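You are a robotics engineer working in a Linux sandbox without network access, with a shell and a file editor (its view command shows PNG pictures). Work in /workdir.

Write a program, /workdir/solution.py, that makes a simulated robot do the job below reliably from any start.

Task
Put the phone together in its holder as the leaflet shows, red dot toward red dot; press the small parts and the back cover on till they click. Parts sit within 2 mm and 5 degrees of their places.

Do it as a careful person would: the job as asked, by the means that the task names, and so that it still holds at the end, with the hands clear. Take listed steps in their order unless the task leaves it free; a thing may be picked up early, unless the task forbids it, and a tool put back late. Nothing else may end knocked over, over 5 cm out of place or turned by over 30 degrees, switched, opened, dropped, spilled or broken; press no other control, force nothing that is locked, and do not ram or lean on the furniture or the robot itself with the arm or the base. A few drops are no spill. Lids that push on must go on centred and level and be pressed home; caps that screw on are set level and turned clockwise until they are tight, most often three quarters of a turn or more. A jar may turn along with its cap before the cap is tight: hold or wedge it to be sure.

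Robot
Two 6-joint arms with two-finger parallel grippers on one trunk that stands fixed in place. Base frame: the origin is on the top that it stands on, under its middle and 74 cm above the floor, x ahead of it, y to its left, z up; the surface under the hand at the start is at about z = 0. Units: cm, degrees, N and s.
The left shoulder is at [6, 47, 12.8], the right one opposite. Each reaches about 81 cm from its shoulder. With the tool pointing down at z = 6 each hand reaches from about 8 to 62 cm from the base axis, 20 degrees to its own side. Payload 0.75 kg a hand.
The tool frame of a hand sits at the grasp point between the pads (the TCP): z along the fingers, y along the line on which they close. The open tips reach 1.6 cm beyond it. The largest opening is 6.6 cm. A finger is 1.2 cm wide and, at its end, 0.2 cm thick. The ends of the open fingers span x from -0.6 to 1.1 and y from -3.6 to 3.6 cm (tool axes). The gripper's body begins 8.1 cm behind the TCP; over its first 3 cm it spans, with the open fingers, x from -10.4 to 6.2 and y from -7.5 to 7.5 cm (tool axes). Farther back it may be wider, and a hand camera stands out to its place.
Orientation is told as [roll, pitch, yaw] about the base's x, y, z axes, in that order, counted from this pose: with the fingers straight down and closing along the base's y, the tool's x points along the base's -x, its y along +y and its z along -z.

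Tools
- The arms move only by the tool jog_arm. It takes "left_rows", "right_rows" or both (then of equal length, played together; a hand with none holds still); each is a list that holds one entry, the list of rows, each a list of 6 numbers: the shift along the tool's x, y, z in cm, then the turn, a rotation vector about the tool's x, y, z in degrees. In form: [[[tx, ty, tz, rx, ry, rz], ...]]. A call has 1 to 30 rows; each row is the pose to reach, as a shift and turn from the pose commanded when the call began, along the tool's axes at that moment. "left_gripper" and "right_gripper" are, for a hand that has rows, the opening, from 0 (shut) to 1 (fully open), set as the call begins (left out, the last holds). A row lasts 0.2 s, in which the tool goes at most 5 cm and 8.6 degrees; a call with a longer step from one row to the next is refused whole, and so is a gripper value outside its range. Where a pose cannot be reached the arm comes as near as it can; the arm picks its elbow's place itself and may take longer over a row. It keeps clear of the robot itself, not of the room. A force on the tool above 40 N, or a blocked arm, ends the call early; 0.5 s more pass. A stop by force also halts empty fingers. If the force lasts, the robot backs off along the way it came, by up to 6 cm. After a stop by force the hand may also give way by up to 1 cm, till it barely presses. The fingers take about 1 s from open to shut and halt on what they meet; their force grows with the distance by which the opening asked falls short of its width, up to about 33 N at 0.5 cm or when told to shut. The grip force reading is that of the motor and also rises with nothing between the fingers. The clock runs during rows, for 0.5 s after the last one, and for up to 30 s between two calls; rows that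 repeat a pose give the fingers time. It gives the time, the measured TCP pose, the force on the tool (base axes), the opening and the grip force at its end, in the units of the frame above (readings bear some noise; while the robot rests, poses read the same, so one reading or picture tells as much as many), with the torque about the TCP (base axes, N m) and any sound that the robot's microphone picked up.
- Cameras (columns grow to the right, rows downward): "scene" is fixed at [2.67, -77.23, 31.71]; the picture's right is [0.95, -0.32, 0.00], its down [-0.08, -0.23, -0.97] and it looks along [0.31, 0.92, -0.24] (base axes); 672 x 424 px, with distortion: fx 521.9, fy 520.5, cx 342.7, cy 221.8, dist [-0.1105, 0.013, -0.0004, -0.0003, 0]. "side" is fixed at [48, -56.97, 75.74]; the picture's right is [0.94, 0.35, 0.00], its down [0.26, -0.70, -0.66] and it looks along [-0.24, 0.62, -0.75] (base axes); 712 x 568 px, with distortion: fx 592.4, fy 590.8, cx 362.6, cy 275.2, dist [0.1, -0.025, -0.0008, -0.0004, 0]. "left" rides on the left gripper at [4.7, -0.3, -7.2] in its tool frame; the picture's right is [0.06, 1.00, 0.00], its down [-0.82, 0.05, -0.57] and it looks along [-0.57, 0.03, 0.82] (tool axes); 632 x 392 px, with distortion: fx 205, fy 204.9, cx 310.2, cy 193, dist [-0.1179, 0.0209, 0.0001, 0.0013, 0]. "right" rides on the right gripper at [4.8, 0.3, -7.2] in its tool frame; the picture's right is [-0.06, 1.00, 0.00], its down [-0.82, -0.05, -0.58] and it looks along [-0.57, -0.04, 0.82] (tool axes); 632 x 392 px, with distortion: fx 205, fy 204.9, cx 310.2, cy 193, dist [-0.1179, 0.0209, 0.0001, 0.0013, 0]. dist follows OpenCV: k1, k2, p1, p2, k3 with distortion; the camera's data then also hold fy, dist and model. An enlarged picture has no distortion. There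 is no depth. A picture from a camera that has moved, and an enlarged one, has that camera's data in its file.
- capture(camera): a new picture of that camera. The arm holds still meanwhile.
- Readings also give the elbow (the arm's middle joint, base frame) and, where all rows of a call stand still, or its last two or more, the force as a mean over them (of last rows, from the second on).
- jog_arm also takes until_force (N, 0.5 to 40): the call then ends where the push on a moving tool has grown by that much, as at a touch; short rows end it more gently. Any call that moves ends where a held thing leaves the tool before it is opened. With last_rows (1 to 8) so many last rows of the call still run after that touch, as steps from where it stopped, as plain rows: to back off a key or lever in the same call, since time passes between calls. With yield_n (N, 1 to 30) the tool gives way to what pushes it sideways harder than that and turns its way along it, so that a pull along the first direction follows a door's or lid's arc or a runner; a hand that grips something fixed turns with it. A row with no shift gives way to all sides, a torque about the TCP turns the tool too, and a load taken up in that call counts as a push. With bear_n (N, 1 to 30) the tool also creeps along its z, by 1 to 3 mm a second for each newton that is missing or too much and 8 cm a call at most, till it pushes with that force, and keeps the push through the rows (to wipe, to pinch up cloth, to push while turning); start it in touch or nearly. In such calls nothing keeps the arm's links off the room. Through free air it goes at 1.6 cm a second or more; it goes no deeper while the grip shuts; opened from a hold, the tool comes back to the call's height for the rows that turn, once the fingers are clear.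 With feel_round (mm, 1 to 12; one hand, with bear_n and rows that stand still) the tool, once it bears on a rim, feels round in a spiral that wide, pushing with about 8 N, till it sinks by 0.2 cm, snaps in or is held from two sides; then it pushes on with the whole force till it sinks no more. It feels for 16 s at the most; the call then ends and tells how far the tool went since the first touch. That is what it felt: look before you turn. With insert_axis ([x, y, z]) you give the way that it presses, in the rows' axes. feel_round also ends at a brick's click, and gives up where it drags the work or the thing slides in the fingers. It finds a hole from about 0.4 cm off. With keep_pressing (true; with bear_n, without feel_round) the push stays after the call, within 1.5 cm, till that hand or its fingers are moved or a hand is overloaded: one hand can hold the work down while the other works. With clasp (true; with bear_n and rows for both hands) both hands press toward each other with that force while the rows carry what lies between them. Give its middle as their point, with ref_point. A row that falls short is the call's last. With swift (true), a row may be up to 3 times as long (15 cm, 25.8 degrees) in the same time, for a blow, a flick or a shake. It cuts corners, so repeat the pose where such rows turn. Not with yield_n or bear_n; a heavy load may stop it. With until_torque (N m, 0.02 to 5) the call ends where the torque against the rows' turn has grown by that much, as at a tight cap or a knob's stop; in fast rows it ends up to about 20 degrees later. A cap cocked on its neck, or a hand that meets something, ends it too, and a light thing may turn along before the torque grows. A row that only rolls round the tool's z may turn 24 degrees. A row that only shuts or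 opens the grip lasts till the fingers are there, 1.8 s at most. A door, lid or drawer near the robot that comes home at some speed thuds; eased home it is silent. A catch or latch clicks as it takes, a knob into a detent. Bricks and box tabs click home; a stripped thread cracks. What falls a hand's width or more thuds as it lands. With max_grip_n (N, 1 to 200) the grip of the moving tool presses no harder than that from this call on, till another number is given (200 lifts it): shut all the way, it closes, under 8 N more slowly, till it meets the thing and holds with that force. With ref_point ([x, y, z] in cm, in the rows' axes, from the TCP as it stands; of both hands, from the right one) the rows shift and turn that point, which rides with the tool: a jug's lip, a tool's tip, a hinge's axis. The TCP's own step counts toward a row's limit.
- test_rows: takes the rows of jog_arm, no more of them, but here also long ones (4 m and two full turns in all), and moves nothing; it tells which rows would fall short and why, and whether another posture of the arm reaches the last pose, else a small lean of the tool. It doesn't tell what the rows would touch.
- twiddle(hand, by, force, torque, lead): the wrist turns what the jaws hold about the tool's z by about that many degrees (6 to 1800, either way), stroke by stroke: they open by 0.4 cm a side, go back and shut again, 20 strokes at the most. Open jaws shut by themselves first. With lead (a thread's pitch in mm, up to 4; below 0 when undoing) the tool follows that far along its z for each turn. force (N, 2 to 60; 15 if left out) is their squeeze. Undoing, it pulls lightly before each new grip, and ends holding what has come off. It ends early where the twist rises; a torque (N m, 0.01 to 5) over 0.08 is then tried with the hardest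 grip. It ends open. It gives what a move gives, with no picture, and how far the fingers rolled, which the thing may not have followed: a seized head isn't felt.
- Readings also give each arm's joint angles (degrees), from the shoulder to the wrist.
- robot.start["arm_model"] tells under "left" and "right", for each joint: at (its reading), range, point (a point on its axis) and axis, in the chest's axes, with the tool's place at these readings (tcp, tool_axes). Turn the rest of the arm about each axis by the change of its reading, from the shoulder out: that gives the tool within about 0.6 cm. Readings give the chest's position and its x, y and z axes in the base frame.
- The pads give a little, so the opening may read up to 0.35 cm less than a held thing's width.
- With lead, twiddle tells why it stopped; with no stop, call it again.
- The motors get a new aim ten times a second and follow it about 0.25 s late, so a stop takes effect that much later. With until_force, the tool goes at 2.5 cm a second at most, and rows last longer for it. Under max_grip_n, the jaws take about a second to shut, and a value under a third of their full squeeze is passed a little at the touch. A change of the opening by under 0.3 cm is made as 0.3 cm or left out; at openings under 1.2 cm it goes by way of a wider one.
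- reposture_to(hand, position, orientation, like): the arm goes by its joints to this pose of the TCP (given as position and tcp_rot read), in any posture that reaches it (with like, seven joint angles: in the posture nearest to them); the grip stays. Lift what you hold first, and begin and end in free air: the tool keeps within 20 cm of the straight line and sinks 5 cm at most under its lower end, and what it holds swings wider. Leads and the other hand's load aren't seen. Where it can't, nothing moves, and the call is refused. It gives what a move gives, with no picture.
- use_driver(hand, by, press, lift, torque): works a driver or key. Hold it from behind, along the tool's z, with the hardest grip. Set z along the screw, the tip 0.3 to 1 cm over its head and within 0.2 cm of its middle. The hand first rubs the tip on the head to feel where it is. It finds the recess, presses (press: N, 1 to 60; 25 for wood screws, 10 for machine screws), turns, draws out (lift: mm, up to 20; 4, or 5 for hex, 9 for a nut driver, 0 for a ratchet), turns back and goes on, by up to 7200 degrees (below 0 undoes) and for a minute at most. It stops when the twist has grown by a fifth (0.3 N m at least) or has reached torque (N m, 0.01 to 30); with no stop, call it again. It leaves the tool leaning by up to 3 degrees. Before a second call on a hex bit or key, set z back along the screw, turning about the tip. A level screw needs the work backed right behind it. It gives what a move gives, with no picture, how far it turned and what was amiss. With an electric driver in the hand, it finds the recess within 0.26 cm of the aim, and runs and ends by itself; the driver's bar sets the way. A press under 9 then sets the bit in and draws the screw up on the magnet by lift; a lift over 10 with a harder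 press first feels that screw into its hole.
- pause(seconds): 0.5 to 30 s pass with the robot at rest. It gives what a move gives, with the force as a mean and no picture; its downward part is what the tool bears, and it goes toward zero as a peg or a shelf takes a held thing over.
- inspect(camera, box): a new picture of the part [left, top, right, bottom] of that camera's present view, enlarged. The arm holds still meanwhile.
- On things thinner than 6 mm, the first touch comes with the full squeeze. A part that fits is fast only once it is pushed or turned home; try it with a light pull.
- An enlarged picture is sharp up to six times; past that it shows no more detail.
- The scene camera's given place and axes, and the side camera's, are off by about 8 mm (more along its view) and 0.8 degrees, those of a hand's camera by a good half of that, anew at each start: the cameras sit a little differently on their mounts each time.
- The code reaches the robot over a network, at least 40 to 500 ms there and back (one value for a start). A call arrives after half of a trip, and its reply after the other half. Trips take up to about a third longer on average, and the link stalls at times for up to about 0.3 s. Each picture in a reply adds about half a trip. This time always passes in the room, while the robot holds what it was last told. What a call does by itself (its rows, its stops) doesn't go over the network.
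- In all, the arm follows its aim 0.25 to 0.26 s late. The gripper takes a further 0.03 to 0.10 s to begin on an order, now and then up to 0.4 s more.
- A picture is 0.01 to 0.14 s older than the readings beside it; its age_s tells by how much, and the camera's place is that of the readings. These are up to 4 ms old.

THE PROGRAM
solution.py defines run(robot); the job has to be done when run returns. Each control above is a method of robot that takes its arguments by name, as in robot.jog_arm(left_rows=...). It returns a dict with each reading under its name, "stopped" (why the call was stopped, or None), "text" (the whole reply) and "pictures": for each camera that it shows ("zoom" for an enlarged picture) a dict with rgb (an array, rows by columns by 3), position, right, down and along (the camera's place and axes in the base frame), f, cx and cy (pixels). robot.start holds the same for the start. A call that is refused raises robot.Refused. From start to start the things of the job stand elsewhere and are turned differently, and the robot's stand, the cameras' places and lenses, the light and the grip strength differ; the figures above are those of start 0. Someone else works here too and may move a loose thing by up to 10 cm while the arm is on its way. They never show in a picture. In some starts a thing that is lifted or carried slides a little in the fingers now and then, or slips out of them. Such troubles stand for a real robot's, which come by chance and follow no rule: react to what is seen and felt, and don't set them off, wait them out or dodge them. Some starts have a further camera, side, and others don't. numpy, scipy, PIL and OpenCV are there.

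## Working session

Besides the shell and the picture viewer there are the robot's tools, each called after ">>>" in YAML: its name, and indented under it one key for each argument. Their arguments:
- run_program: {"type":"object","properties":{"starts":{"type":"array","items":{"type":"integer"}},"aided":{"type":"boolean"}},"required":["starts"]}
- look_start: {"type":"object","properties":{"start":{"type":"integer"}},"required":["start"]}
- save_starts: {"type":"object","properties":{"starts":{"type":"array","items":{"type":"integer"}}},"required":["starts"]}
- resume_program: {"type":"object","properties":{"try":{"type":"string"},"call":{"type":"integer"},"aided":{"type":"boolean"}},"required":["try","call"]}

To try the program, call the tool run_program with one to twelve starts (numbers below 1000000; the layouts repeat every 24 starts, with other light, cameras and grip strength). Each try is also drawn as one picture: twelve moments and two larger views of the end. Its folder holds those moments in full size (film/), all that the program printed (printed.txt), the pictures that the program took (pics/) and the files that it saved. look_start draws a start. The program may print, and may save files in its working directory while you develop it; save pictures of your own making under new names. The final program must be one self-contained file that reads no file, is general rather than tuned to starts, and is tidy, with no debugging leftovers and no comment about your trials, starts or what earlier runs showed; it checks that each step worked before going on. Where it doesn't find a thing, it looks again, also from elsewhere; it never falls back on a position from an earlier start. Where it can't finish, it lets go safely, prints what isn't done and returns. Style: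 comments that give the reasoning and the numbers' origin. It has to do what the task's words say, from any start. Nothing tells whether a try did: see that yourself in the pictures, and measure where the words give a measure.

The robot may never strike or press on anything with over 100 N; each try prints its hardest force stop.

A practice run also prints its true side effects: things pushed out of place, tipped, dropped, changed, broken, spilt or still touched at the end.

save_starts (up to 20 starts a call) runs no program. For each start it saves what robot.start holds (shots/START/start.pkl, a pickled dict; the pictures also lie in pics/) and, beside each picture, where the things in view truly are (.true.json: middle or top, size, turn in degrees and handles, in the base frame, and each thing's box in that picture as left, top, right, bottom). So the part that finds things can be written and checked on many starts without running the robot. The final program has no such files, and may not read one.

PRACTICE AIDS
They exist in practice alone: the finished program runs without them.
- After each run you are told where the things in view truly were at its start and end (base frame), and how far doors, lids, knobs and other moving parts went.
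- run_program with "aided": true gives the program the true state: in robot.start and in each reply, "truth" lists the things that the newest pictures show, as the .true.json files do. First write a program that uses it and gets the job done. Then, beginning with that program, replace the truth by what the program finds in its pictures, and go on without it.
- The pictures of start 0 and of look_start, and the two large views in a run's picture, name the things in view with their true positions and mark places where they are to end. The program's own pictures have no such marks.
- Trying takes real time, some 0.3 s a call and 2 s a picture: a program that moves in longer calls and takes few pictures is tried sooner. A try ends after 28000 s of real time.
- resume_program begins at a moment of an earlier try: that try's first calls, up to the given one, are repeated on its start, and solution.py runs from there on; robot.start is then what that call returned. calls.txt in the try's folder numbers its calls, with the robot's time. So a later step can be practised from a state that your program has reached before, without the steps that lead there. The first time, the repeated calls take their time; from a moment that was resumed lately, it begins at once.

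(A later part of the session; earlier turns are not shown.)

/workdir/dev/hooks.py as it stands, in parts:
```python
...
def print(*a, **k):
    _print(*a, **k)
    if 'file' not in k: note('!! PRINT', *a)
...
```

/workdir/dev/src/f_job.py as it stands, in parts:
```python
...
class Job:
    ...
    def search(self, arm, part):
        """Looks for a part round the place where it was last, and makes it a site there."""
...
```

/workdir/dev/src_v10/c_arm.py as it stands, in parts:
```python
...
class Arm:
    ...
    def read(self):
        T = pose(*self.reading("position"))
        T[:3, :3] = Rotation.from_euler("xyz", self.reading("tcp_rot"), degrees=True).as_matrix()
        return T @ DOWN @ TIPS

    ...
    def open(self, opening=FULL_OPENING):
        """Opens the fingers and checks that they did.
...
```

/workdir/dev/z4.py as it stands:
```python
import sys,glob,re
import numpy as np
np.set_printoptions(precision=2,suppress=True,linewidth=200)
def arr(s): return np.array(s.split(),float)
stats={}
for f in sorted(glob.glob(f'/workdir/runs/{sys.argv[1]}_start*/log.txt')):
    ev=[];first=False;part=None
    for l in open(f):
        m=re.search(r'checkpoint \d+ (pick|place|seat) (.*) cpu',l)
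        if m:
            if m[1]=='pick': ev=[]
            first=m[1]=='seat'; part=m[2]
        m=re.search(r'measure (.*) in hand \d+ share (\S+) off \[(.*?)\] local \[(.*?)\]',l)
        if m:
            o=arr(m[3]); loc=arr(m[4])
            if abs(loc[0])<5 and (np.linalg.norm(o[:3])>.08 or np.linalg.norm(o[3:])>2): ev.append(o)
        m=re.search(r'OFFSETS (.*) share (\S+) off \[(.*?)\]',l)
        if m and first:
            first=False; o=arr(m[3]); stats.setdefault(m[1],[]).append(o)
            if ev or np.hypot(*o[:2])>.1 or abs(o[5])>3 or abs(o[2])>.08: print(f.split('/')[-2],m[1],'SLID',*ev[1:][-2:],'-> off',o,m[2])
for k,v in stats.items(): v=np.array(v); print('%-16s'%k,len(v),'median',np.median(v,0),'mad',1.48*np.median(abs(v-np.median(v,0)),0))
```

>>> run_program:
  starts: [25,26,28,29,30,31,32,33,35,36,37,39]

```text
start 25: the program ran to its end; ended at 1192 s after 997 calls; force stops 0; side effects: none; picture: runs/104_start25/film.png
truly, at the start (base frame, cm): phone frame middle [19.6, 24.6, 1.8], turned -57.0 degrees; main board middle [24.4, 35.6, 1.5], turned -57.0 degrees; charging board middle [40.3, -18.6, 1.6], turned -101.0 degrees; phone battery middle [26.7, -35.9, 1.6], turned -101.0 degrees; large camera middle [28.6, 29.2, 1.6], turned -57.0 degrees; small camera middle [31.6, 24.5, 1.6], turned -57.0 degrees; loudspeaker middle [36.9, -23.5, 1.6], turned -101.0 degrees; vibration motor middle [41.7, -24.4, 1.6], turned -101.0 degrees; board shield middle [39.7, -34.8, 1.4], turned -101.0 degrees; connector strip middle [35.0, -33.9, 1.3], turned -101.0 degrees; back cover middle [29.2, -22.3, 1.5], turned -101.0 degrees; blue parts board middle [33.8, -28.4, 0.7], turned -101.0 degrees; blue parts board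 middle [24.0, 27.4, 0.7], turned -57.0 degrees; leaflet middle [61.9, -6.9, 13.3], turned -86.0 degrees
truly, at the end (base frame, cm): phone frame middle [28.9, -1.5, 2.4], turned -90.0 degrees; main board middle [28.8, -6.1, 2.4], turned -90.0 degrees; charging board middle [28.8, 4.1, 2.4], turned -90.0 degrees; phone battery middle [28.8, -0.5, 2.5], turned -90.0 degrees; large camera middle [30.7, -5.1, 2.6], turned -90.0 degrees; small camera middle [30.7, -7.0, 2.6], turned -90.0 degrees; loudspeaker middle [27.4, 4.1, 2.5], turned -90.0 degrees; vibration motor middle [30.4, 4.1, 2.5], turned -90.0 degrees; board shield middle [27.2, -5.8, 2.5], turned -89.0 degrees; connector strip middle [29.1, -0.4, 2.6], turned -89.0 degrees; back cover middle [28.9, -1.5, 2.9], turned -90.0 degrees; blue parts board middle [23.9, 27.6, 0.7], turned -56.0 degrees; blue parts board middle [33.4, -28.4, 0.7], turned -101.0 degrees
frame 157
main board 214
charging board 272
large camera 373
small camera 451
shield 523
vibration motor 582
loudspeaker 653
battery 745
connector strip 867
back cover 994

start 26: the program ran to its end; ended at 1577 s after 1000 calls; force stops 0; side effects: none; picture: runs/104_start26/film.png
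truly, at the start (base frame, cm): phone frame middle [26.2, 28.5, 1.8], turned -114.0 degrees; main board middle [38.0, 30.5, 1.5], turned -114.0 degrees; charging board middle [33.2, -15.9, 1.6], turned -115.0 degrees; phone battery middle [15.8, -29.3, 1.6], turned -115.0 degrees; large camera middle [35.0, 23.6, 1.6], turned -114.0 degrees; small camera middle [32.7, 18.4, 1.6], turned -114.0 degrees; loudspeaker middle [28.8, -19.8, 1.6], turned -115.0 degrees; vibration motor middle [33.1, -21.9, 1.6], turned -115.0 degrees; board shield middle [28.7, -31.5, 1.4], turned -115.0 degrees; connector strip middle [24.3, -29.5, 1.3], turned -115.0 degrees; back cover middle [21.6, -16.8, 1.5], turned -115.0 degrees; leaflet middle [58.3, 12.4, 13.3], turned -95.0 degrees; blue parts board middle [31.0, 26.4, 0.7], turned -114.0 degrees; blue parts board middle [24.5, -23.8, 0.7], turned -115.0 degrees
truly, at the end (base frame, cm): phone frame middle [28.9, 3.5, 2.4], turned -90.0 degrees; main board middle [28.8, -1.2, 2.4], turned -90.0 degrees; charging board middle [28.8, 9.1, 2.4], turned -90.0 degrees; phone battery middle [28.9, 4.6, 2.5], turned -90.0 degrees; large camera middle [30.7, -0.2, 2.6], turned -89.0 degrees; small camera middle [30.7, -2.1, 2.6], turned -90.0 degrees; loudspeaker middle [27.4, 9.0, 2.5], turned -87.0 degrees; vibration motor middle [30.4, 9.0, 2.5], turned -89.0 degrees; board shield middle [27.2, -0.8, 2.5], turned -89.0 degrees; connector strip middle [29.1, 4.5, 2.6], turned -89.0 degrees; back cover middle [28.9, 3.5, 2.9], turned -90.0 degrees; blue parts board middle [31.0, 26.4, 0.7], turned -114.0 degrees; blue parts board middle [24.4, -23.8, 0.7], turned -115.0 degrees; leaflet middle [58.3, 12.4, 13.3], turned -95.0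 degrees
frame 131
main board 200
charging board 274
large camera 339
small camera 429
shield 510
vibration motor 582
loudspeaker 651
battery 771
connector strip 888
back cover 997

start 28: the program ran to its end; ended at 1391 s after 1079 calls; force stops 0; side effects: none; picture: runs/104_start28/film.png
truly, at the start (base frame, cm): phone frame middle [18.9, 24.5, 1.8], turned -72.0 degrees; main board middle [26.4, 33.8, 1.5], turned -72.0 degrees; charging board middle [34.7, -18.6, 1.6], turned -102.0 degrees; phone battery middle [20.8, -35.6, 1.6], turned -102.0 degrees; large camera middle [28.7, 26.6, 1.6], turned -72.0 degrees; small camera middle [30.4, 21.3, 1.6], turned -72.0 degrees; loudspeaker middle [31.3, -23.4, 1.6], turned -102.0 degrees; vibration motor middle [36.0, -24.4, 1.6], turned -102.0 degrees; board shield middle [33.8, -34.8, 1.4], turned -102.0 degrees; connector strip middle [29.1, -33.8, 1.3], turned -102.0 degrees; back cover middle [23.6, -22.1, 1.5], turned -102.0 degrees; blue parts board middle [28.0, -28.3, 0.7], turned -102.0 degrees; leaflet middle [57.8, -11.7, 13.3], turned -100.0 degrees; blue parts board middle [23.8, 26.1, 0.7], turned -72.0 degrees
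truly, at the end (base frame, cm): phone frame middle [28.9, -1.5, 2.4], turned -90.0 degrees; main board middle [28.8, -6.1, 2.4], turned -90.0 degrees; charging board middle [28.8, 4.1, 2.4], turned -90.0 degrees; phone battery middle [28.9, -0.4, 2.5], turned -90.0 degrees; large camera middle [30.7, -5.1, 2.6], turned -90.0 degrees; small camera middle [30.7, -7.0, 2.6], turned -87.0 degrees; loudspeaker middle [27.4, 4.1, 2.5], turned -90.0 degrees; vibration motor middle [30.4, 4.1, 2.5], turned -90.0 degrees; board shield middle [27.2, -5.8, 2.5], turned -90.0 degrees; connector strip middle [29.1, -0.4, 2.6], turned -90.0 degrees; back cover middle [28.9, -1.5, 2.9], turned -90.0 degrees; blue parts board middle [27.7, -28.3, 0.7], turned -102.0 degrees; blue parts board middle [23.7, 26.2, 0.7], turned -73.0 degrees; leaflet middle [57.8, -11.7, 13.3], turned -100.0 degrees
frame 163
main board 237
charging board 341
large camera 465
small camera 545
shield 617
vibration motor 729
loudspeaker 795
battery 855
connector strip 964
back cover 1076

start 29: the program ran to its end; ended at 1347 s after 999 calls; force stops 0; side effects: none; picture: runs/104_start29/film.png
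truly, at the start (base frame, cm): phone frame middle [22.7, 25.7, 1.8], turned -90.0 degrees; main board middle [32.6, 32.3, 1.5], turned -90.0 degrees; charging board middle [24.7, -13.7, 1.6], turned -108.0 degrees; phone battery middle [8.9, -28.9, 1.6], turned -108.0 degrees; large camera middle [32.7, 24.7, 1.6], turned -90.0 degrees; small camera middle [32.7, 19.1, 1.6], turned -90.0 degrees; loudspeaker middle [20.7, -18.0, 1.6], turned -108.0 degrees; vibration motor middle [25.3, -19.5, 1.6], turned -108.0 degrees; board shield middle [22.0, -29.6, 1.4], turned -108.0 degrees; connector strip middle [17.4, -28.1, 1.3], turned -108.0 degrees; back cover middle [13.3, -15.8, 1.5], turned -108.0 degrees; leaflet middle [52.9, -9.7, 13.3], turned -83.0 degrees; blue parts board middle [27.9, 25.7, 0.7], turned -90.0 degrees; blue parts board middle [16.9, -22.5, 0.7], turned -108.0 degrees
truly, at the end (base frame, cm): phone frame middle [23.9, 3.5, 2.4], turned -90.0 degrees; main board middle [23.8, -1.2, 2.4], turned -90.0 degrees; charging board middle [23.9, 9.1, 2.4], turned -90.0 degrees; phone battery middle [23.9, 4.5, 2.5], turned -90.0 degrees; large camera middle [25.7, -0.2, 2.6], turned -90.0 degrees; small camera middle [25.7, -2.1, 2.6], turned -90.0 degrees; loudspeaker middle [22.4, 9.1, 2.5], turned -90.0 degrees; vibration motor middle [25.5, 9.0, 2.5], turned -90.0 degrees; connector strip middle [24.2, 4.5, 2.6], turned -90.0 degrees; back cover middle [23.9, 3.5, 2.9], turned -90.0 degrees; blue parts board middle [27.8, 25.8, 0.7], turned -90.0 degrees; blue parts board middle [16.9, -22.5, 0.7], turned -108.0 degrees; leaflet middle [52.9, -9.7, 13.3], turned -83.0 degrees
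frame 154
main board 207
charging board 297
large camera 370
small camera 445
shield 515
vibration motor 630
loudspeaker 719
battery 771
connector strip 893
back cover 996

start 30: the program ran to its end; ended at 1755 s after 1302 calls; force stops 0; side effects: none; picture: runs/104_start30/film.png
truly, at the start (base frame, cm): phone frame middle [26.7, 29.3, 1.8], turned -103.0 degrees; main board middle [37.9, 33.5, 1.5], turned -103.0 degrees; charging board middle [27.6, -16.0, 1.6], turned -61.0 degrees; phone battery middle [28.0, -37.9, 1.6], turned -61.0 degrees; large camera middle [36.2, 26.1, 1.6], turned -103.0 degrees; small camera middle [35.0, 20.6, 1.6], turned -103.0 degrees; loudspeaker middle [28.1, -21.9, 1.6], turned -61.0 degrees; vibration motor middle [32.3, -19.6, 1.6], turned -61.0 degrees; board shield middle [37.4, -28.9, 1.4], turned -61.0 degrees; connector strip middle [33.2, -31.2, 1.3], turned -61.0 degrees; back cover middle [21.4, -25.8, 1.5], turned -61.0 degrees; blue parts board middle [28.8, -27.7, 0.7], turned -61.0 degrees; leaflet middle [55.7, 4.7, 13.3], turned -89.0 degrees; blue parts board middle [31.8, 28.1, 0.7], turned -103.0 degrees
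truly, at the end (base frame, cm): phone frame middle [28.9, 3.5, 2.4], turned -90.0 degrees; main board middle [28.8, -1.2, 2.4], turned -90.0 degrees; charging board middle [28.8, 9.1, 2.4], turned -90.0 degrees; phone battery middle [28.8, 4.5, 2.5], turned -90.0 degrees; large camera middle [30.7, -0.2, 2.6], turned -90.0 degrees; small camera middle [30.7, -2.1, 2.6], turned -90.0 degrees; loudspeaker middle [27.4, 9.0, 2.5], turned -90.0 degrees; vibration motor middle [30.4, 9.0, 2.5], turned -90.0 degrees; board shield middle [27.2, -0.8, 2.5], turned -90.0 degrees; connector strip middle [29.1, 4.5, 2.6], turned -90.0 degrees; back cover middle [28.9, 3.5, 2.9], turned -90.0 degrees; blue parts board middle [31.6, 28.2, 0.7], turned -104.0 degrees; blue parts board middle [28.4, -27.9, 0.7], turned -61.0 degrees
frame 129
main board 258
charging board 383
large camera 455
small camera 590
shield 671
vibration motor 786
loudspeaker 952
battery 1030
connector strip 1173
back cover 1299

start 31: the program ran to its end; ended at 1471 s after 1016 calls; force stops 0; side effects: none; picture: runs/104_start31/film.png
truly, at the start (base frame, cm): phone frame middle [19.1, 27.2, 1.8], turned -102.0 degrees; main board middle [30.3, 31.5, 1.5], turned -102.0 degrees; charging board middle [37.3, -15.1, 1.6], turned -88.0 degrees; phone battery middle [27.9, -34.9, 1.6], turned -88.0 degrees; large camera middle [28.6, 24.1, 1.6], turned -102.0 degrees; small camera middle [27.5, 18.6, 1.6], turned -102.0 degrees; loudspeaker middle [35.1, -20.6, 1.6], turned -88.0 degrees; vibration motor middle [39.9, -20.4, 1.6], turned -88.0 degrees; board shield middle [40.3, -31.0, 1.4], turned -88.0 degrees; connector strip middle [35.5, -31.2, 1.3], turned -88.0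 degrees; back cover middle [27.4, -21.1, 1.5], turned -88.0 degrees; blue parts board middle [33.1, -26.1, 0.7], turned -88.0 degrees; blue parts board middle [24.2, 26.0, 0.7], turned -102.0 degrees; leaflet middle [56.5, -11.6, 13.3], turned -87.0 degrees
truly, at the end (base frame, cm): phone frame middle [28.9, -1.5, 2.4], turned -90.0 degrees; main board middle [28.8, -6.1, 2.4], turned -90.0 degrees; charging board middle [28.8, 4.1, 2.4], turned -90.0 degrees; phone battery middle [28.9, -0.4, 2.5], turned -90.0 degrees; large camera middle [30.7, -5.1, 2.6], turned -90.0 degrees; small camera middle [30.7, -7.0, 2.6], turned -90.0 degrees; loudspeaker middle [27.4, 4.0, 2.5], turned -91.0 degrees; vibration motor middle [30.4, 4.0, 2.5], turned -91.0 degrees; board shield middle [27.2, -5.8, 2.5], turned -90.0 degrees; connector strip middle [29.1, -0.4, 2.6], turned -90.0 degrees; back cover middle [28.9, -1.5, 2.9], turned -90.0 degrees; blue parts board middle [32.8, -26.2, 0.7], turned -88.0 degrees; blue parts board middle [24.0, 26.2, 0.7], turned -103.0 degrees; leaflet middle [56.5, -11.6, 13.3], turned -87.0 degrees
frame 134
main board 185
charging board 251
large camera 370
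small camera 441
shield 526
vibration motor 610
loudspeaker 696
battery 767
connector strip 909
back cover 1013

start 32: the program ran to its end; ended at 1676 s after 1145 calls; force stops 0; side effects: none; picture: runs/104_start32/film.png
truly, at the start (base frame, cm): phone frame middle [21.3, 27.7, 1.8], turned -115.0 degrees; main board middle [33.1, 29.5, 1.5], turned -115.0 degrees; charging board middle [32.0, -14.5, 1.6], turned -79.0 degrees; phone battery middle [25.6, -35.5, 1.6], turned -79.0 degrees; large camera middle [29.9, 22.6, 1.6], turned -115.0 degrees; small camera middle [27.6, 17.5, 1.6], turned -115.0 degrees; loudspeaker middle [30.7, -20.3, 1.6], turned -79.0 degrees; vibration motor middle [35.4, -19.4, 1.6], turned -79.0 degrees; board shield middle [37.4, -29.8, 1.4], turned -79.0 degrees; connector strip middle [32.7, -30.7, 1.3], turned -79.0 degrees; back cover middle [23.1, -21.9, 1.5], turned -79.0 degrees; leaflet middle [55.5, 7.1, 13.3], turned -88.0 degrees; blue parts board middle [29.5, -26.0, 0.7], turned -79.0 degrees; blue parts board middle [26.0, 25.5, 0.7], turned -115.0 degrees
truly, at the end (base frame, cm): phone frame middle [23.9, -1.5, 2.4], turned -90.0 degrees; main board middle [23.8, -6.1, 2.4], turned -90.0 degrees; charging board middle [23.8, 4.2, 2.4], turned -90.0 degrees; phone battery middle [23.9, -0.4, 2.5], turned -90.0 degrees; large camera middle [25.7, -5.1, 2.6], turned -90.0 degrees; small camera middle [25.7, -7.0, 2.6], turned -90.0 degrees; loudspeaker middle [22.4, 4.1, 2.5], turned -90.0 degrees; vibration motor middle [25.4, 4.1, 2.5], turned -90.0 degrees; board shield middle [22.2, -5.7, 2.5], turned -90.0 degrees; connector strip middle [24.1, -0.4, 2.6], turned -90.0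 degrees; back cover middle [23.9, -1.5, 2.9], turned -90.0 degrees; blue parts board middle [25.9, 25.6, 0.7], turned -115.0 degrees; blue parts board middle [29.1, -26.1, 0.7], turned -79.0 degrees
frame 125
main board 230
charging board 298
large camera 401
small camera 483
shield 560
vibration motor 624
loudspeaker 715
battery 786
Trying again, since the left arm was stopped: stopped in row 7 (left hand): the arm was blocked; the commanded pose is now the measured one.
Trying again, since the left arm was stopped: stopped in row 9 (left hand): the arm was blocked (upper arm on something outside); the commanded pose is now the measured one.
Trying again, since the left arm was stopped: stopped in row 7 (left hand): the arm was blocked; the commanded pose is now the measured one.
connector strip 1019
back cover 1142

start 33: the program ran to its end; ended at 1370 s after 1125 calls; force stops 0; side effects: none; picture: runs/104_start33/film.png
truly, at the start (base frame, cm): phone frame middle [22.9, 30.5, 1.8], turned -114.0 degrees; main board middle [34.7, 32.5, 1.5], turned -114.0 degrees; charging board middle [31.8, -12.9, 1.6], turned -82.0 degrees; phone battery middle [24.5, -33.6, 1.6], turned -82.0 degrees; large camera middle [31.6, 25.6, 1.6], turned -114.0 degrees; small camera middle [29.3, 20.4, 1.6], turned -114.0 degrees; loudspeaker middle [30.2, -18.6, 1.6], turned -82.0 degrees; vibration motor middle [34.9, -17.9, 1.6], turned -82.0 degrees; board shield middle [36.5, -28.4, 1.4], turned -82.0 degrees; connector strip middle [31.7, -29.1, 1.3], turned -82.0 degrees; back cover middle [22.5, -20.0, 1.5], turned -82.0 degrees; leaflet middle [54.5, -2.1, 13.3], turned -85.0 degrees; blue parts board middle [27.6, 28.4, 0.7], turned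 -114.0 degrees; blue parts board middle [28.8, -24.3, 0.7], turned -82.0 degrees
truly, at the end (base frame, cm): phone frame middle [23.9, 3.5, 2.4], turned -90.0 degrees; main board middle [23.8, -1.2, 2.4], turned -90.0 degrees; charging board middle [23.9, 9.1, 2.4], turned -90.0 degrees; phone battery middle [23.8, 4.5, 2.5], turned -90.0 degrees; large camera middle [25.7, -0.2, 2.6], turned -91.0 degrees; small camera middle [25.7, -2.1, 2.6], turned -90.0 degrees; loudspeaker middle [22.4, 9.0, 2.5], turned -91.0 degrees; vibration motor middle [25.5, 9.0, 2.5], turned -91.0 degrees; board shield middle [22.2, -0.8, 2.5], turned -88.0 degrees; connector strip middle [24.1, 4.5, 2.6], turned -90.0 degrees; back cover middle [23.9, 3.5, 2.9], turned -90.0 degrees; blue parts board middle [27.4, 28.6, 0.7], turned -115.0 degrees; blue parts board middle [28.3, -24.4, 0.7], turned -82.0 degrees
frame 174
main board 242
charging board 333
large camera 439
small camera 512
shield 605
vibration motor 688
loudspeaker 758
Trying again, since the right arm was stopped: stopped in row 4 (right hand): the held thing left the tool; the commanded pose is now the measured one.
battery 872
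connector strip 1018
back cover 1122

start 35: the program ran to its end; ended at 1883 s after 1166 calls; force stops 0; side effects: none; picture: runs/104_start35/film.png
truly, at the start (base frame, cm): phone frame middle [27.3, 24.3, 1.8], turned -81.0 degrees; main board middle [36.1, 32.5, 1.5], turned -81.0 degrees; charging board middle [34.2, -18.4, 1.6], turned -76.0 degrees; phone battery middle [28.9, -39.6, 1.6], turned -76.0 degrees; large camera middle [37.3, 25.0, 1.6], turned -81.0 degrees; small camera middle [38.2, 19.4, 1.6], turned -81.0 degrees; loudspeaker middle [33.2, -24.2, 1.6], turned -76.0 degrees; vibration motor middle [37.8, -23.0, 1.6], turned -76.0 degrees; board shield middle [40.3, -33.3, 1.4], turned -76.0 degrees; connector strip middle [35.7, -34.5, 1.3], turned -76.0 degrees; back cover middle [25.6, -26.2, 1.5], turned -76.0 degrees; blue parts board middle [32.3, -29.9, 0.7], turned -76.0 degrees; leaflet middle [58.2, 0.8, 13.3], turned -95.0 degrees; blue parts board middle [32.5, 25.2, 0.7], turned -81.0 degrees
truly, at the end (base frame, cm): phone frame middle [28.9, -1.5, 2.4], turned -90.0 degrees; main board middle [28.9, -6.1, 2.4], turned -90.0 degrees; charging board middle [28.8, 4.1, 2.4], turned -90.0 degrees; phone battery middle [28.9, -0.4, 2.5], turned -90.0 degrees; large camera middle [30.7, -5.2, 2.6], turned -90.0 degrees; small camera middle [30.7, -7.1, 2.6], turned -89.0 degrees; loudspeaker middle [27.4, 4.1, 2.5], turned -90.0 degrees; vibration motor middle [30.4, 4.1, 2.5], turned -90.0 degrees; board shield middle [27.3, -5.8, 2.5], turned -90.0 degrees; connector strip middle [29.2, -0.5, 2.6], turned -90.0 degrees; back cover middle [28.9, -1.5, 2.9], turned -90.0 degrees; blue parts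 board middle [32.0, -30.1, 0.7], turned -76.0 degrees; blue parts board middle [32.4, 25.2, 0.7], turned -81.0 degrees
frame 136
main board 280
charging board 337
large camera 506
small camera 596
shield 677
vibration motor 746
loudspeaker 849
battery 905
connector strip 1056
back cover 1163

start 36: the program ran to its end; ended at 1512 s after 988 calls; force stops 0; side effects: none; picture: runs/104_start36/film.png
truly, at the start (base frame, cm): phone frame middle [22.5, 29.8, 1.8], turned -83.0 degrees; main board middle [31.7, 37.5, 1.5], turned -83.0 degrees; charging board middle [33.5, -6.2, 1.6], turned -75.0 degrees; phone battery middle [28.6, -27.5, 1.6], turned -75.0 degrees; large camera middle [32.6, 30.0, 1.6], turned -83.0 degrees; small camera middle [33.3, 24.4, 1.6], turned -83.0 degrees; loudspeaker middle [32.6, -12.0, 1.6], turned -75.0 degrees; vibration motor middle [37.2, -10.8, 1.6], turned -75.0 degrees; board shield middle [39.9, -21.1, 1.4], turned -75.0 degrees; connector strip middle [35.3, -22.3, 1.3], turned -75.0 degrees; back cover middle [25.1, -14.2, 1.5], turned -75.0 degrees; blue parts board middle [31.8, -17.8, 0.7], turned -75.0 degrees; blue parts board middle [27.7, 30.4, 0.7], turned -83.0 degrees; leaflet middle [60.5, 17.1, 13.3], turned -88.0 degrees
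truly, at the end (base frame, cm): phone frame middle [28.9, 8.5, 2.4], turned -90.0 degrees; main board middle [28.8, 3.8, 2.4], turned -90.0 degrees; charging board middle [28.8, 14.1, 2.4], turned -90.0 degrees; phone battery middle [28.8, 9.5, 2.5], turned -90.0 degrees; large camera middle [30.7, 4.8, 2.6], turned -90.0 degrees; small camera middle [30.7, 2.9, 2.6], turned -90.0 degrees; loudspeaker middle [27.4, 14.0, 2.5], turned -90.0 degrees; vibration motor middle [30.4, 14.0, 2.5], turned -90.0 degrees; board shield middle [27.2, 4.2, 2.5], turned -90.0 degrees; connector strip middle [29.1, 9.5, 2.6], turned -90.0 degrees; back cover middle [28.9, 8.5, 2.9], turned -90.0 degrees; blue parts board middle [27.6, 30.4, 0.7], turned -83.0 degrees; blue parts board middle [31.2, -18.1, 0.7], turned -76.0 degrees; leaflet middle [60.5, 17.1, 13.3], turned -88.0 degrees
frame 125
main board 179
charging board 260
large camera 331
small camera 415
shield 489
vibration motor 569
loudspeaker 647
battery 733
connector strip 865
back cover 985

start 37: the program ran to its end; ended at 1658 s after 1101 calls; force stops 0; side effects: none; picture: runs/104_start37/film.png
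truly, at the start (base frame, cm): phone frame middle [17.3, 24.8, 1.8], turned -107.0 degrees; main board middle [28.8, 28.2, 1.5], turned -107.0 degrees; charging board middle [32.5, -17.7, 1.6], turned -85.0 degrees; phone battery middle [24.2, -38.0, 1.6], turned -85.0 degrees; large camera middle [26.6, 21.0, 1.6], turned -107.0 degrees; small camera middle [25.0, 15.6, 1.6], turned -107.0 degrees; loudspeaker middle [30.7, -23.3, 1.6], turned -85.0 degrees; vibration motor middle [35.4, -22.9, 1.6], turned -85.0 degrees; board shield middle [36.4, -33.4, 1.4], turned -85.0 degrees; connector strip middle [31.7, -33.9, 1.3], turned -85.0 degrees; back cover middle [22.9, -24.3, 1.5], turned -85.0 degrees; blue parts board middle [29.0, -28.9, 0.7], turned -85.0 degrees; leaflet middle [56.2, 9.7, 13.3], turned -90.0 degrees; blue parts board middle [22.3, 23.3, 0.7], turned -107.0 degrees
truly, at the end (base frame, cm): phone frame middle [23.9, -1.5, 2.4], turned -90.0 degrees; main board middle [23.8, -6.1, 2.4], turned -90.0 degrees; charging board middle [23.8, 4.1, 2.4], turned -90.0 degrees; phone battery middle [23.9, -0.4, 2.5], turned -90.0 degrees; large camera middle [25.7, -5.2, 2.6], turned -90.0 degrees; small camera middle [25.7, -7.1, 2.6], turned -91.0 degrees; loudspeaker middle [22.4, 4.1, 2.5], turned -90.0 degrees; vibration motor middle [25.4, 4.1, 2.5], turned -90.0 degrees; board shield middle [22.2, -5.8, 2.5], turned -90.0 degrees; connector strip middle [24.1, -0.5, 2.6], turned -90.0 degrees; back cover middle [23.9, -1.5, 2.9], turned -90.0 degrees; blue parts board middle [28.7, -29.0, 0.7], turned -85.0 degrees; blue parts board middle [22.2, 23.3, 0.7], turned -107.0 degrees; leaflet middle [56.2, 9.7, 13.3], turned -90.0 degrees
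frame 130
main board 197
charging board 270
large camera 347
small camera 435
shield 508
vibration motor 738
loudspeaker 811
battery 866
connector strip 971
back cover 1098

start 39: the program ran to its end; ended at 1543 s after 1073 calls; force stops 0; side effects: none; picture: runs/104_start39/film.png
truly, at the start (base frame, cm): phone frame middle [29.0, 20.9, 1.8], turned -84.0 degrees; main board middle [38.2, 28.5, 1.5], turned -84.0 degrees; charging board middle [32.4, -16.9, 1.6], turned -74.0 degrees; phone battery middle [28.1, -38.4, 1.6], turned -74.0 degrees; large camera middle [39.0, 20.9, 1.6], turned -84.0 degrees; small camera middle [39.6, 15.3, 1.6], turned -84.0 degrees; loudspeaker middle [31.6, -22.7, 1.6], turned -74.0 degrees; vibration motor middle [36.2, -21.4, 1.6], turned -74.0 degrees; board shield middle [39.2, -31.5, 1.4], turned -74.0 degrees; connector strip middle [34.6, -32.9, 1.3], turned -74.0 degrees; back cover middle [24.2, -25.2, 1.5], turned -74.0 degrees; blue parts board middle [34.1, 21.4, 0.7], turned -84.0 degrees; leaflet middle [60.9, 5.2, 13.3], turned -86.0 degrees; blue parts board middle [31.0, -28.6, 0.7], turned -74.0 degrees
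truly, at the end (base frame, cm): phone frame middle [28.9, -1.5, 2.4], turned -90.0 degrees; main board middle [28.9, -6.1, 2.4], turned -90.0 degrees; charging board middle [28.9, 4.2, 2.4], turned -90.0 degrees; phone battery middle [28.9, -0.4, 2.5], turned -90.0 degrees; large camera middle [30.7, -5.1, 2.6], turned -89.0 degrees; small camera middle [30.7, -7.0, 2.6], turned -90.0 degrees; loudspeaker middle [27.5, 4.1, 2.5], turned -89.0 degrees; vibration motor middle [30.5, 4.1, 2.5], turned -88.0 degrees; board shield middle [27.3, -5.8, 2.5], turned -90.0 degrees; connector strip middle [29.2, -0.4, 2.6], turned -90.0 degrees; back cover middle [28.9, -1.5, 2.9], turned -90.0 degrees; blue parts board middle [30.7, -28.7, 0.7], turned -73.0 degrees; blue parts board middle [34.0, 21.5, 0.7], turned -85.0 degrees
frame 131
main board 229
charging board 310
large camera 388
small camera 489
shield 568
vibration motor 689
loudspeaker 772
battery 848
connector strip 963
back cover 1070
```

```bash
cd /workdir/dev; cat > chk.py <<'E'
import sys,glob,re
for f in sorted(glob.glob(f'/workdir/runs/{sys.argv[1]}_start*/log.txt'),key=lambda f:int(re.search(r'start(\d+)',f)[1])):
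    t=open(f).read(); rep=[l for l in t.split('\n') if 'REPLY' in l or 'REFUSED' in l]
    other=[l[:170] for l in rep if 'snap' not in l]
    print(f.split('/')[-2],'snaps',sum('snap' in l for l in rep),'drags',t.count('   drag'),'pushes',t.count('   push'),'searches',len(re.findall('checkpoint \d+ search',t)),'settleFalse',t.count('settle False'),'locFalse',len(re.findall('locate \w+ \w+ False',t)))
    for l in other[:6]: print('     ',l)
E
python3 chk.py 104; python3 z4.py 104 | cut -c1-200
```

```text
104_start25 snaps 7 drags 0 pushes 7 searches 0 settleFalse 0 locFalse 4
104_start26 snaps 7 drags 0 pushes 7 searches 0 settleFalse 0 locFalse 4
104_start28 snaps 7 drags 0 pushes 7 searches 0 settleFalse 0 locFalse 4
104_start29 snaps 7 drags 0 pushes 7 searches 0 settleFalse 0 locFalse 4
104_start30 snaps 7 drags 1 pushes 7 searches 0 settleFalse 0 locFalse 4
104_start31 snaps 7 drags 0 pushes 7 searches 0 settleFalse 0 locFalse 4
104_start32 snaps 7 drags 1 pushes 7 searches 0 settleFalse 0 locFalse 4
      [888 1231s]    REPLY jog_arm stopped in row 7 (left hand): the arm was blocked; the commanded pose is now the measured one ['the left upper arm leant on something, up to 
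      [921 1302s]    REPLY jog_arm stopped in row 9 (left hand): the arm was blocked (upper arm on something outside); the commanded pose is now the measured one ['the left upp
      [922 1304s]    REPLY pause None ['the left upper arm leant on something, up to 5 N', 'hardest press of base, trunk or arm so far: 33 N']
      [923 1306s]    REPLY jog_arm None ['hardest press of base, trunk or arm so far: 33 N']
      [924 1308s]    REPLY jog_arm None ['hardest press of base, trunk or arm so far: 33 N']
      [925 1311s]    REPLY jog_arm None ['hardest press of base, trunk or arm so far: 33 N']
104_start33 snaps 7 drags 0 pushes 7 searches 1 settleFalse 0 locFalse 4
      [791 930s]    REPLY jog_arm stopped in row 4 (right hand): the held thing left the tool; the commanded pose is now the measured one ['stopped in row 4 (right hand): the h
104_start35 snaps 7 drags 0 pushes 7 searches 0 settleFalse 0 locFalse 4
104_start36 snaps 7 drags 0 pushes 7 searches 0 settleFalse 0 locFalse 4
104_start37 snaps 7 drags 0 pushes 7 searches 0 settleFalse 0 locFalse 4
104_start39 snaps 7 drags 3 pushes 7 searches 0 settleFalse 1 locFalse 4
104_start28 small camera SLID -> off [-0.01  0.01 -0.   -0.1   0.03  3.21] 0.99
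104_start30 main board SLID [-0.01  0.   -0.36  0.21 -4.2  -0.07] -> off [ 0.08  0.01  0.3  -0.18 -7.77  0.9 ] 0.70
104_start30 loudspeaker SLID [ 0.   -0.   -0.16  0.33  1.97 -0.21] -> off [ 0.02 -0.01 -0.    0.01 -0.12  0.27] 1.00
104_start32 main board SLID -> off [-0.01  0.06  0.28  5.54  0.39 -0.15] 0.74
104_start32 large camera SLID [-0.   -0.02 -0.13  0.87 -0.06  0.06] -> off [-0.02  0.01  0.   -0.07 -0.03 -0.02] 1.00
104_start33 shield SLID [ 0.01 -0.05  0.11  0.38 -3.7  -1.15] -> off [ 0.01 -0.02  0.02  0.35  0.11  1.75] 1.00
104_start36 shield SLID [ 0.    0.03 -0.3   0.11  0.23  0.19] -> off [-0.01  0.    0.02  0.45  0.01 -0.06] 1.00
104_start37 shield SLID [-0.    0.   -0.23 -3.96 -0.68 -0.49] -> off [-0.01  0.01  0.02  0.31  0.06 -0.04] 1.00
104_start37 vibration motor SLID [ 0.01 -0.    0.04 -0.28  2.75 -0.04] [ 0.01 -0.    0.04 -0.28  2.74 -0.05] -> off [ 0.03  0.   -0.   -0.   -0.03 -0.16] 1.00
104_start39 main board SLID -> off [ 0.03 -0.06  0.29 -5.81  0.19  0.14] 0.72
104_start39 charging board SLID -> off [ 0.01 -0.2   0.33 -6.22  1.71  0.9 ] 0.92
104_start39 connector strip SLID [ 0.01 -0.    0.04  6.93  0.06 -0.03] -> off [-0.   -0.   -0.   -0.01  0.16  0.26] 0.97
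frame            12 median [ 0.01  0.01 -0.02  0.04 -0.02 -0.07] mad [0.01 0.02 0.01 0.06 0.03 0.13]
main board       12 median [-0.01  0.02 -0.01 -0.03  0.24 -0.06] mad [0.02 0.01 0.   0.1  0.09 0.24]
charging board   12 median [ 0.01 -0.01  0.   -0.16 -0.24  0.17] mad [0.01 0.01 0.   0.21 0.11 0.29]
large camera     12 median [-0.01  0.    0.    0.09 -0.01  0.03] mad [0.01 0.01 0.   0.04 0.03 0.15]
small camera     12 median [-0.01 -0.01  0.   -0.01  0.01  0.04] mad [0.02 0.02 0.   0.01 0.05 0.13]
shield           12 median [ 0.   -0.02  0.02  0.43  0.02 -0.05] mad [0.01 0.02 0.   0.13 0.07 0.48]
vibration motor  12 median [ 0.    0.    0.   -0.01  0.03  0.01] mad [0.01 0.01 0.   0.01 0.07 0.44]
loudspeaker      12 median [ 0.01  0.    0.    0.01 -0.07 -0.03] mad [0.01 0.01 0.   0.04 0.07 0.44]
battery          12 median [ 0.01  0.01  0.   -0.54 -0.09  0.01] mad [0.03 0.02 0.01 0.35 0.1  0.13]
connector strip  15 median [ 0.01 -0.02  0.    0.    0.12  0.13] mad [0.01 0.01 0.   0.04 0.03 0.13]
back cover       12 median [ 0.   -0.02 -0.02 -0.16 -0.04 -0.01] mad [0.01 0.01 0.   0.15 0.04 0.12]/workdir/dev/chk.py:5: SyntaxWarning: invalid escape sequence '\d'
  print(f.split('/')[-2],'snaps',sum('snap' in l for l in rep),'drags',t.count('   drag'),'pushes',t.count('   push'),'searches',len(re.findall('checkpoint \d+ search',t)),'settleFalse',t.count('settle False'),'locFalse',len(re.findall('locate \w+ \w+ False',t)))
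/workdir/dev/chk.py:5: SyntaxWarning: invalid escape sequence '\w'
  print(f.split('/')[-2],'snaps',sum('snap' in l for l in rep),'drags',t.count('   drag'),'pushes',t.count('   push'),'searches',len(re.findall('checkpoint \d+ search',t)),'settleFalse',t.count('settle False'),'locFalse',len(re.findall('locate \w+ \w+ False',t)))
```

```bash
cd /workdir/runs; awk '/checkpoint.*seat connector/{f=1} /checkpoint.*pick back/{f=0} f' 104_start32/log.txt | grep -v trace | cut -c1-210 | head -60; grep -n "" 104_start32/calls.txt | sed -n '/^8[4-9][0-9]:/p' | cut -c1-150 | head -40
```

```text
[864 1178s] == checkpoint 864 seat connector strip cpu 10
[866 1179s]   look right holder 193 share 0.84 shift [-0.39  0.03  0.05] turn [ 1.9   1.19 -1.63] z 4.13 | fram 0.85 [-1 -1  0] | main 0.60 [ 1 -3  1] | char 0.53 [ 3 -4  0] | conn 0.96 [0 0 0]
[866 1179s]   measure connector strip in frame 194 share 0.97 off [-0.01 -0.02 -0.    0.02  0.11  0.22] local [-1.1   0.27  0.78]
[866 1179s]   OFFSETS connector strip share 0.97 off [-0.01 -0.02 -0.    0.02  0.11  0.22]
[870 1184s]   locate right holder True 195 share 0.75 shift [ 0.38 -0.26  0.23] turn [ 1.31  1.33 -2.51]
[873 1187s]   look right holder 196 share 0.84 shift [ 0.44 -0.32  0.18] turn [ 0.93  1.15 -2.76] z 4.29 | fram 0.63 [-4  0  0] | main 0.64 [ 0 -4  0] | char 0.00 [0 0 0] | shie 1.00 [1 0 0]
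[874 1192s]   grip () {} 0.0 13.3
[876 1194s]   settle True 2 calls [0.1  0.15] {} z 3.46 miss [0.07 0.03 0.14] [-0.2 -0.2  0. ] F [0.4, 0.1, 0.2]
[887 1229s]   settle True 11 calls [0.07 0.08] {'lane': 0.1} z 3.08 miss [-0.   -0.05  0.05] [-0.   0.  -0.1] F [0.4, -0.3, 1.4]
[888 1231s]    REPLY jog_arm stopped in row 7 (left hand): the arm was blocked; the commanded pose is now the measured one ['the left upper arm leant on something, up to 14 N', 'stopped in row 7 (left hand): th
[888 1231s] !! PRINT Trying again, since the left arm was stopped: stopped in row 7 (left hand): the arm was blocked; the commanded pose is now the measured one.
[890 1236s] == checkpoint 890 seat connector strip cpu 11
[895 1242s]   locate right holder True 197 share 0.80 shift [-0.4   0.1   0.02] turn [ 1.98  1.34 -1.54]
[898 1246s]   look right holder 198 share 0.84 shift [-0.41  0.04  0.05] turn [ 1.9   1.1  -1.53] z 4.97 | fram 0.82 [-1 -1  0] | main 0.51 [ 2 -3  0] | char 0.51 [ 3 -4  0] | conn 0.97 [-2 -2  2]
[898 1246s]   measure connector strip in frame 199 share 0.97 off [ 0.01 -0.02 -0.    0.03  0.14  0.17] local [-1.09  0.27  0.78]
[898 1246s]   OFFSETS connector strip share 0.97 off [ 0.01 -0.02 -0.    0.03  0.14  0.17]
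[902 1250s]   locate right holder True 200 share 0.76 shift [ 0.37 -0.27  0.21] turn [ 1.29  1.38 -2.44]
[905 1254s]   look right holder 201 share 0.85 shift [ 0.44 -0.36  0.17] turn [ 0.93  1.2  -2.72] z 4.17 | fram 0.67 [-5  0  0] | main 0.62 [ 1 -4 -1] | char 0.00 [0 0 0] | shie 1.00 [1 0 1]
[906 1258s]   grip () {} 0.0 10.5
[908 1260s]   settle True 2 calls [0.1  0.15] {} z 3.46 miss [-0.02  0.   -0.04] [0.1 0.  0.2] F [-0.5, -0.8, 1.2]
[920 1299s]   settle True 12 calls [0.07 0.08] {'lane': 0.1} z 3.08 miss [0.04 0.02 0.07] [-0.   0.  -0.1] F [-0.1, -0.2, 1.5]
[921 1302s]    REPLY jog_arm stopped in row 9 (left hand): the arm was blocked (upper arm on something outside); the commanded pose is now the measured one ['the left upper arm leant on something, up to 38 N', 
[921 1302s] !! PRINT Trying again, since the left arm was stopped: stopped in row 9 (left hand): the arm was blocked (upper arm on something outside); the commanded pose is now the measured one.
[922 1304s]    REPLY pause None ['the left upper arm leant on something, up to 5 N', 'hardest press of base, trunk or arm so far: 33 N']
[923 1306s]    REPLY jog_arm None ['hardest press of base, trunk or arm so far: 33 N']
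[923 1306s] == checkpoint 923 seat connector strip cpu 12
[924 1308s]    REPLY jog_arm None ['hardest press of base, trunk or arm so far: 33 N']
[925 1311s]    REPLY jog_arm None ['hardest press of base, trunk or arm so far: 33 N']
[926 1312s]    REPLY reposture_to None ['hardest press of base, trunk or arm so far: 33 N']
[927 1313s]    REPLY pause None ['hardest press of base, trunk or arm so far: 33 N']
[928 1313s]   locate right holder True 202 share 0.79 shift [-0.41  0.09  0.07] turn [ 1.98  1.33 -1.6 ]
[929 1315s]    REPLY jog_arm None ['hardest press of base, trunk or arm so far: 33 N']
[930 1316s]    REPLY pause None ['hardest press of base, trunk or arm so far: 33 N']
[931 1316s]   look right holder 203 share 0.85 shift [-0.38  0.04  0.05] turn [ 1.92  1.09 -1.52] z 4.86 | fram 0.82 [-1 -1  0] | main 0.54 [ 2 -3  0] | char 0.52 [ 3 -4  0] | conn 0.97 [-2 -2  2]
[931 1316s]   measure connector strip in frame 204 share 0.97 off [ 0.01 -0.03 -0.    0.03  0.1   0.19] local [-1.08  0.27  0.78]
[931 1316s]   OFFSETS connector strip share 0.97 off [ 0.01 -0.03 -0.    0.03  0.1   0.19]
[932 1319s]    REPLY jog_arm None ['hardest press of base, trunk or arm so far: 33 N']
[933 1320s]    REPLY reposture_to None ['hardest press of base, trunk or arm so far: 33 N']
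[934 1321s]    REPLY pause None ['hardest press of base, trunk or arm so far: 33 N']
[935 1321s]   locate right holder True 205 share 0.76 shift [ 0.39 -0.27  0.22] turn [ 1.26  1.34 -2.52]
[936 1323s]    REPLY jog_arm None ['hardest press of base, trunk or arm so far: 33 N']
[937 1324s]    REPLY pause None ['hardest press of base, trunk or arm so far: 33 N']
[938 1324s]   look right holder 206 share 0.84 shift [ 0.44 -0.34  0.18] turn [ 0.92  1.19 -2.8 ] z 4.17 | fram 0.68 [-4 -1  0] | main 0.59 [ 1 -4 -1] | char 0.00 [0 0 0] | shie 1.00 [1 0 1]
[939 1329s]    REPLY jog_arm None ['hardest press of base, trunk or arm so far: 33 N']
[939 1329s]   grip () {} 0.0 12.5
[940 1330s]    REPLY reposture_to None ['hardest press of base, trunk or arm so far: 33 N']
[941 1331s]    REPLY reposture_to None ['hardest press of base, trunk or arm so far: 33 N']
[942 1332s]    REPLY reposture_to None ['hardest press of base, trunk or arm so far: 33 N']
[942 1332s]   settle True 3 calls [0.1  0.15] {} z 3.46 miss [ 0.08 -0.03  0.  ] [-0.2  0.2  0.1] F [-1.1, -1.2, -0.1]
[943 1336s]    REPLY pause None ['hardest press of base, trunk or arm so far: 33 N']
[944 1337s]    REPLY reposture_to None ['hardest press of base, trunk or arm so far: 33 N']
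[945 1340s]    REPLY pause None ['hardest press of base, trunk or arm so far: 33 N']
[946 1344s]    REPLY pause None ['hardest press of base, trunk or arm so far: 33 N']
[947 1348s]    REPLY pause None ['hardest press of base, trunk or arm so far: 33 N']
[948 1349s]    REPLY reposture_to None ['hardest press of base, trunk or arm so far: 33 N']
[949 1350s]    REPLY reposture_to None ['hardest press of base, trunk or arm so far: 33 N']
[950 1353s]    REPLY pause None ['hardest press of base, trunk or arm so far: 33 N']
[951 1357s]    REPLY pause None ['hardest press of base, trunk or arm so far: 33 N']
[951 1357s]   settle True 9 calls [0.07 0.08] {'lane': 0.1} z 3.08 miss [ 0.02 -0.04  0.06] [-0.2  0.2 -0.2] F [-1.4, 0.1, 1.2]
[952 1359s]    REPLY jog_arm stopped in row 7 (left hand): the arm was blocked; the commanded pose is now the measured one ['the left upper arm leant on something, up to 13 N', 'hardest press of base, trunk or 
840:840 1153.9 s reposture_to
841:841 1154.8 s reposture_to
842:842 1155.7 s reposture_to
843:843 1156.7 s reposture_to
844:844 1157.6 s reposture_to
845:845 1158.5 s reposture_to
846:846 1159.4 s reposture_to
847:847 1160.3 s reposture_to
848:848 1161.2 s reposture_to
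849:849 1162.1 s reposture_to
850:850 1163.1 s reposture_to
851:851 1164.3 s pause
852:852 1164.5 s inspect
853:853 1165.5 s reposture_to
854:854 1166.4 s reposture_to
855:855 1167.3 s reposture_to
856:856 1168.2 s reposture_to
857:857 1169.1 s reposture_to
858:858 1170.1 s reposture_to
859:859 1171.0 s reposture_to
860:860 1172.2 s pause
861:861 1172.4 s inspect
862:862 1174.1 s jog_arm
863:863 1176.1 s jog_arm
864:864 1178.0 s jog_arm
865:865 1179.2 s pause
866:866 1179.4 s inspect
867:867 1182.0 s jog_arm
868:868 1182.8 s reposture_to
869:869 1184.1 s pause
870:870 1184.3 s inspect
871:871 1186.2 s jog_arm
872:872 1187.4 s pause
873:873 1187.6 s inspect
874:874 1192.1 s jog_arm
875:875 1193.1 s reposture_to
876:876 1194.1 s reposture_to
877:877 1197.8 s pause
878:878 1201.5 s pause
879:879 1205.2 s pause
```

```bash
cd /workdir/runs/104_start32; grep -E "leant|blocked" log.txt | grep REPLY | cut -c1-420; ls; ls film; sed -n '886,890p;919,923p;950,955p' calls.txt; grep -h "leant" ../10[0-4]_start*/log.txt | wc -l;  grep -l "leant\|hardest press" ../*/log.txt
```

```text
[888 1231s]    REPLY jog_arm stopped in row 7 (left hand): the arm was blocked; the commanded pose is now the measured one ['the left upper arm leant on something, up to 14 N', 'stopped in row 7 (left hand): the arm was blocked; the commanded pose is now the measured one']
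[921 1302s]    REPLY jog_arm stopped in row 9 (left hand): the arm was blocked (upper arm on something outside); the commanded pose is now the measured one ['the left upper arm leant on something, up to 38 N', 'hardest press of base, trunk or arm so far: 33 N', 'stopped in row 9 (left hand): the arm was blocked (upper arm on something outside); the commanded pose is now the measured one']
[922 1304s]    REPLY pause None ['the left upper arm leant on something, up to 5 N', 'hardest press of base, trunk or arm so far: 33 N']
[952 1359s]    REPLY jog_arm stopped in row 7 (left hand): the arm was blocked; the commanded pose is now the measured one ['the left upper arm leant on something, up to 13 N', 'hardest press of base, trunk or arm so far: 33 N', 'stopped in row 7 (left hand): the arm was blocked; the commanded pose is now the measured one']
[983 1420s]    REPLY jog_arm None ['the left upper arm leant on something, up to 32 N', 'hardest press of base, trunk or arm so far: 33 N']
[1012 1481s]    REPLY jog_arm None ['the left upper arm leant on something, up to 20 N', 'hardest press of base, trunk or arm so far: 33 N']
calls.txt
cp_1019.pkl
cp_1063.pkl
cp_1113.pkl
cp_1142.pkl
cp_123.pkl
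cp_125.pkl
cp_148.pkl
cp_194.pkl
cp_230.pkl
cp_24.pkl
cp_254.pkl
cp_296.pkl
cp_298.pkl
cp_321.pkl
cp_376.pkl
cp_401.pkl
cp_423.pkl
cp_464.pkl
cp_483.pkl
cp_507.pkl
cp_540.pkl
cp_560.pkl
cp_583.pkl
cp_603.pkl
cp_624.pkl
cp_651.pkl
cp_692.pkl
cp_715.pkl
cp_746.pkl
cp_78.pkl
cp_784.pkl
cp_786.pkl
cp_810.pkl
cp_864.pkl
cp_890.pkl
cp_923.pkl
cp_954.pkl
film
film.png
log.txt
ov
pics
printed.txt
solution.py
00_0s.png
01_48s.png
02_104s.png
03_166s.png
04_265s.png
05_406s.png
06_559s.png
07_735s.png
08_910s.png
09_1121s.png
10_1381s.png
11_1676s.png
886 1225.5 s pause
887 1229.2 s pause
888 1231.3 s jog_arm
889 1234.2 s pause
890 1235.9 s jog_arm
919 1295.5 s pause
920 1299.2 s pause
921 1301.6 s jog_arm
922 1304.3 s pause
923 1306.0 s jog_arm
950 1353.4 s pause
951 1357.1 s pause
952 1359.3 s jog_arm
953 1362.0 s pause
954 1363.8 s jog_arm
955 1365.9 s jog_arm
17
../092_start1/log.txt
../099_start11/log.txt
../099_start13/log.txt
../099_start7/log.txt
../101_start17/log.txt
../104_start32/log.txt
```

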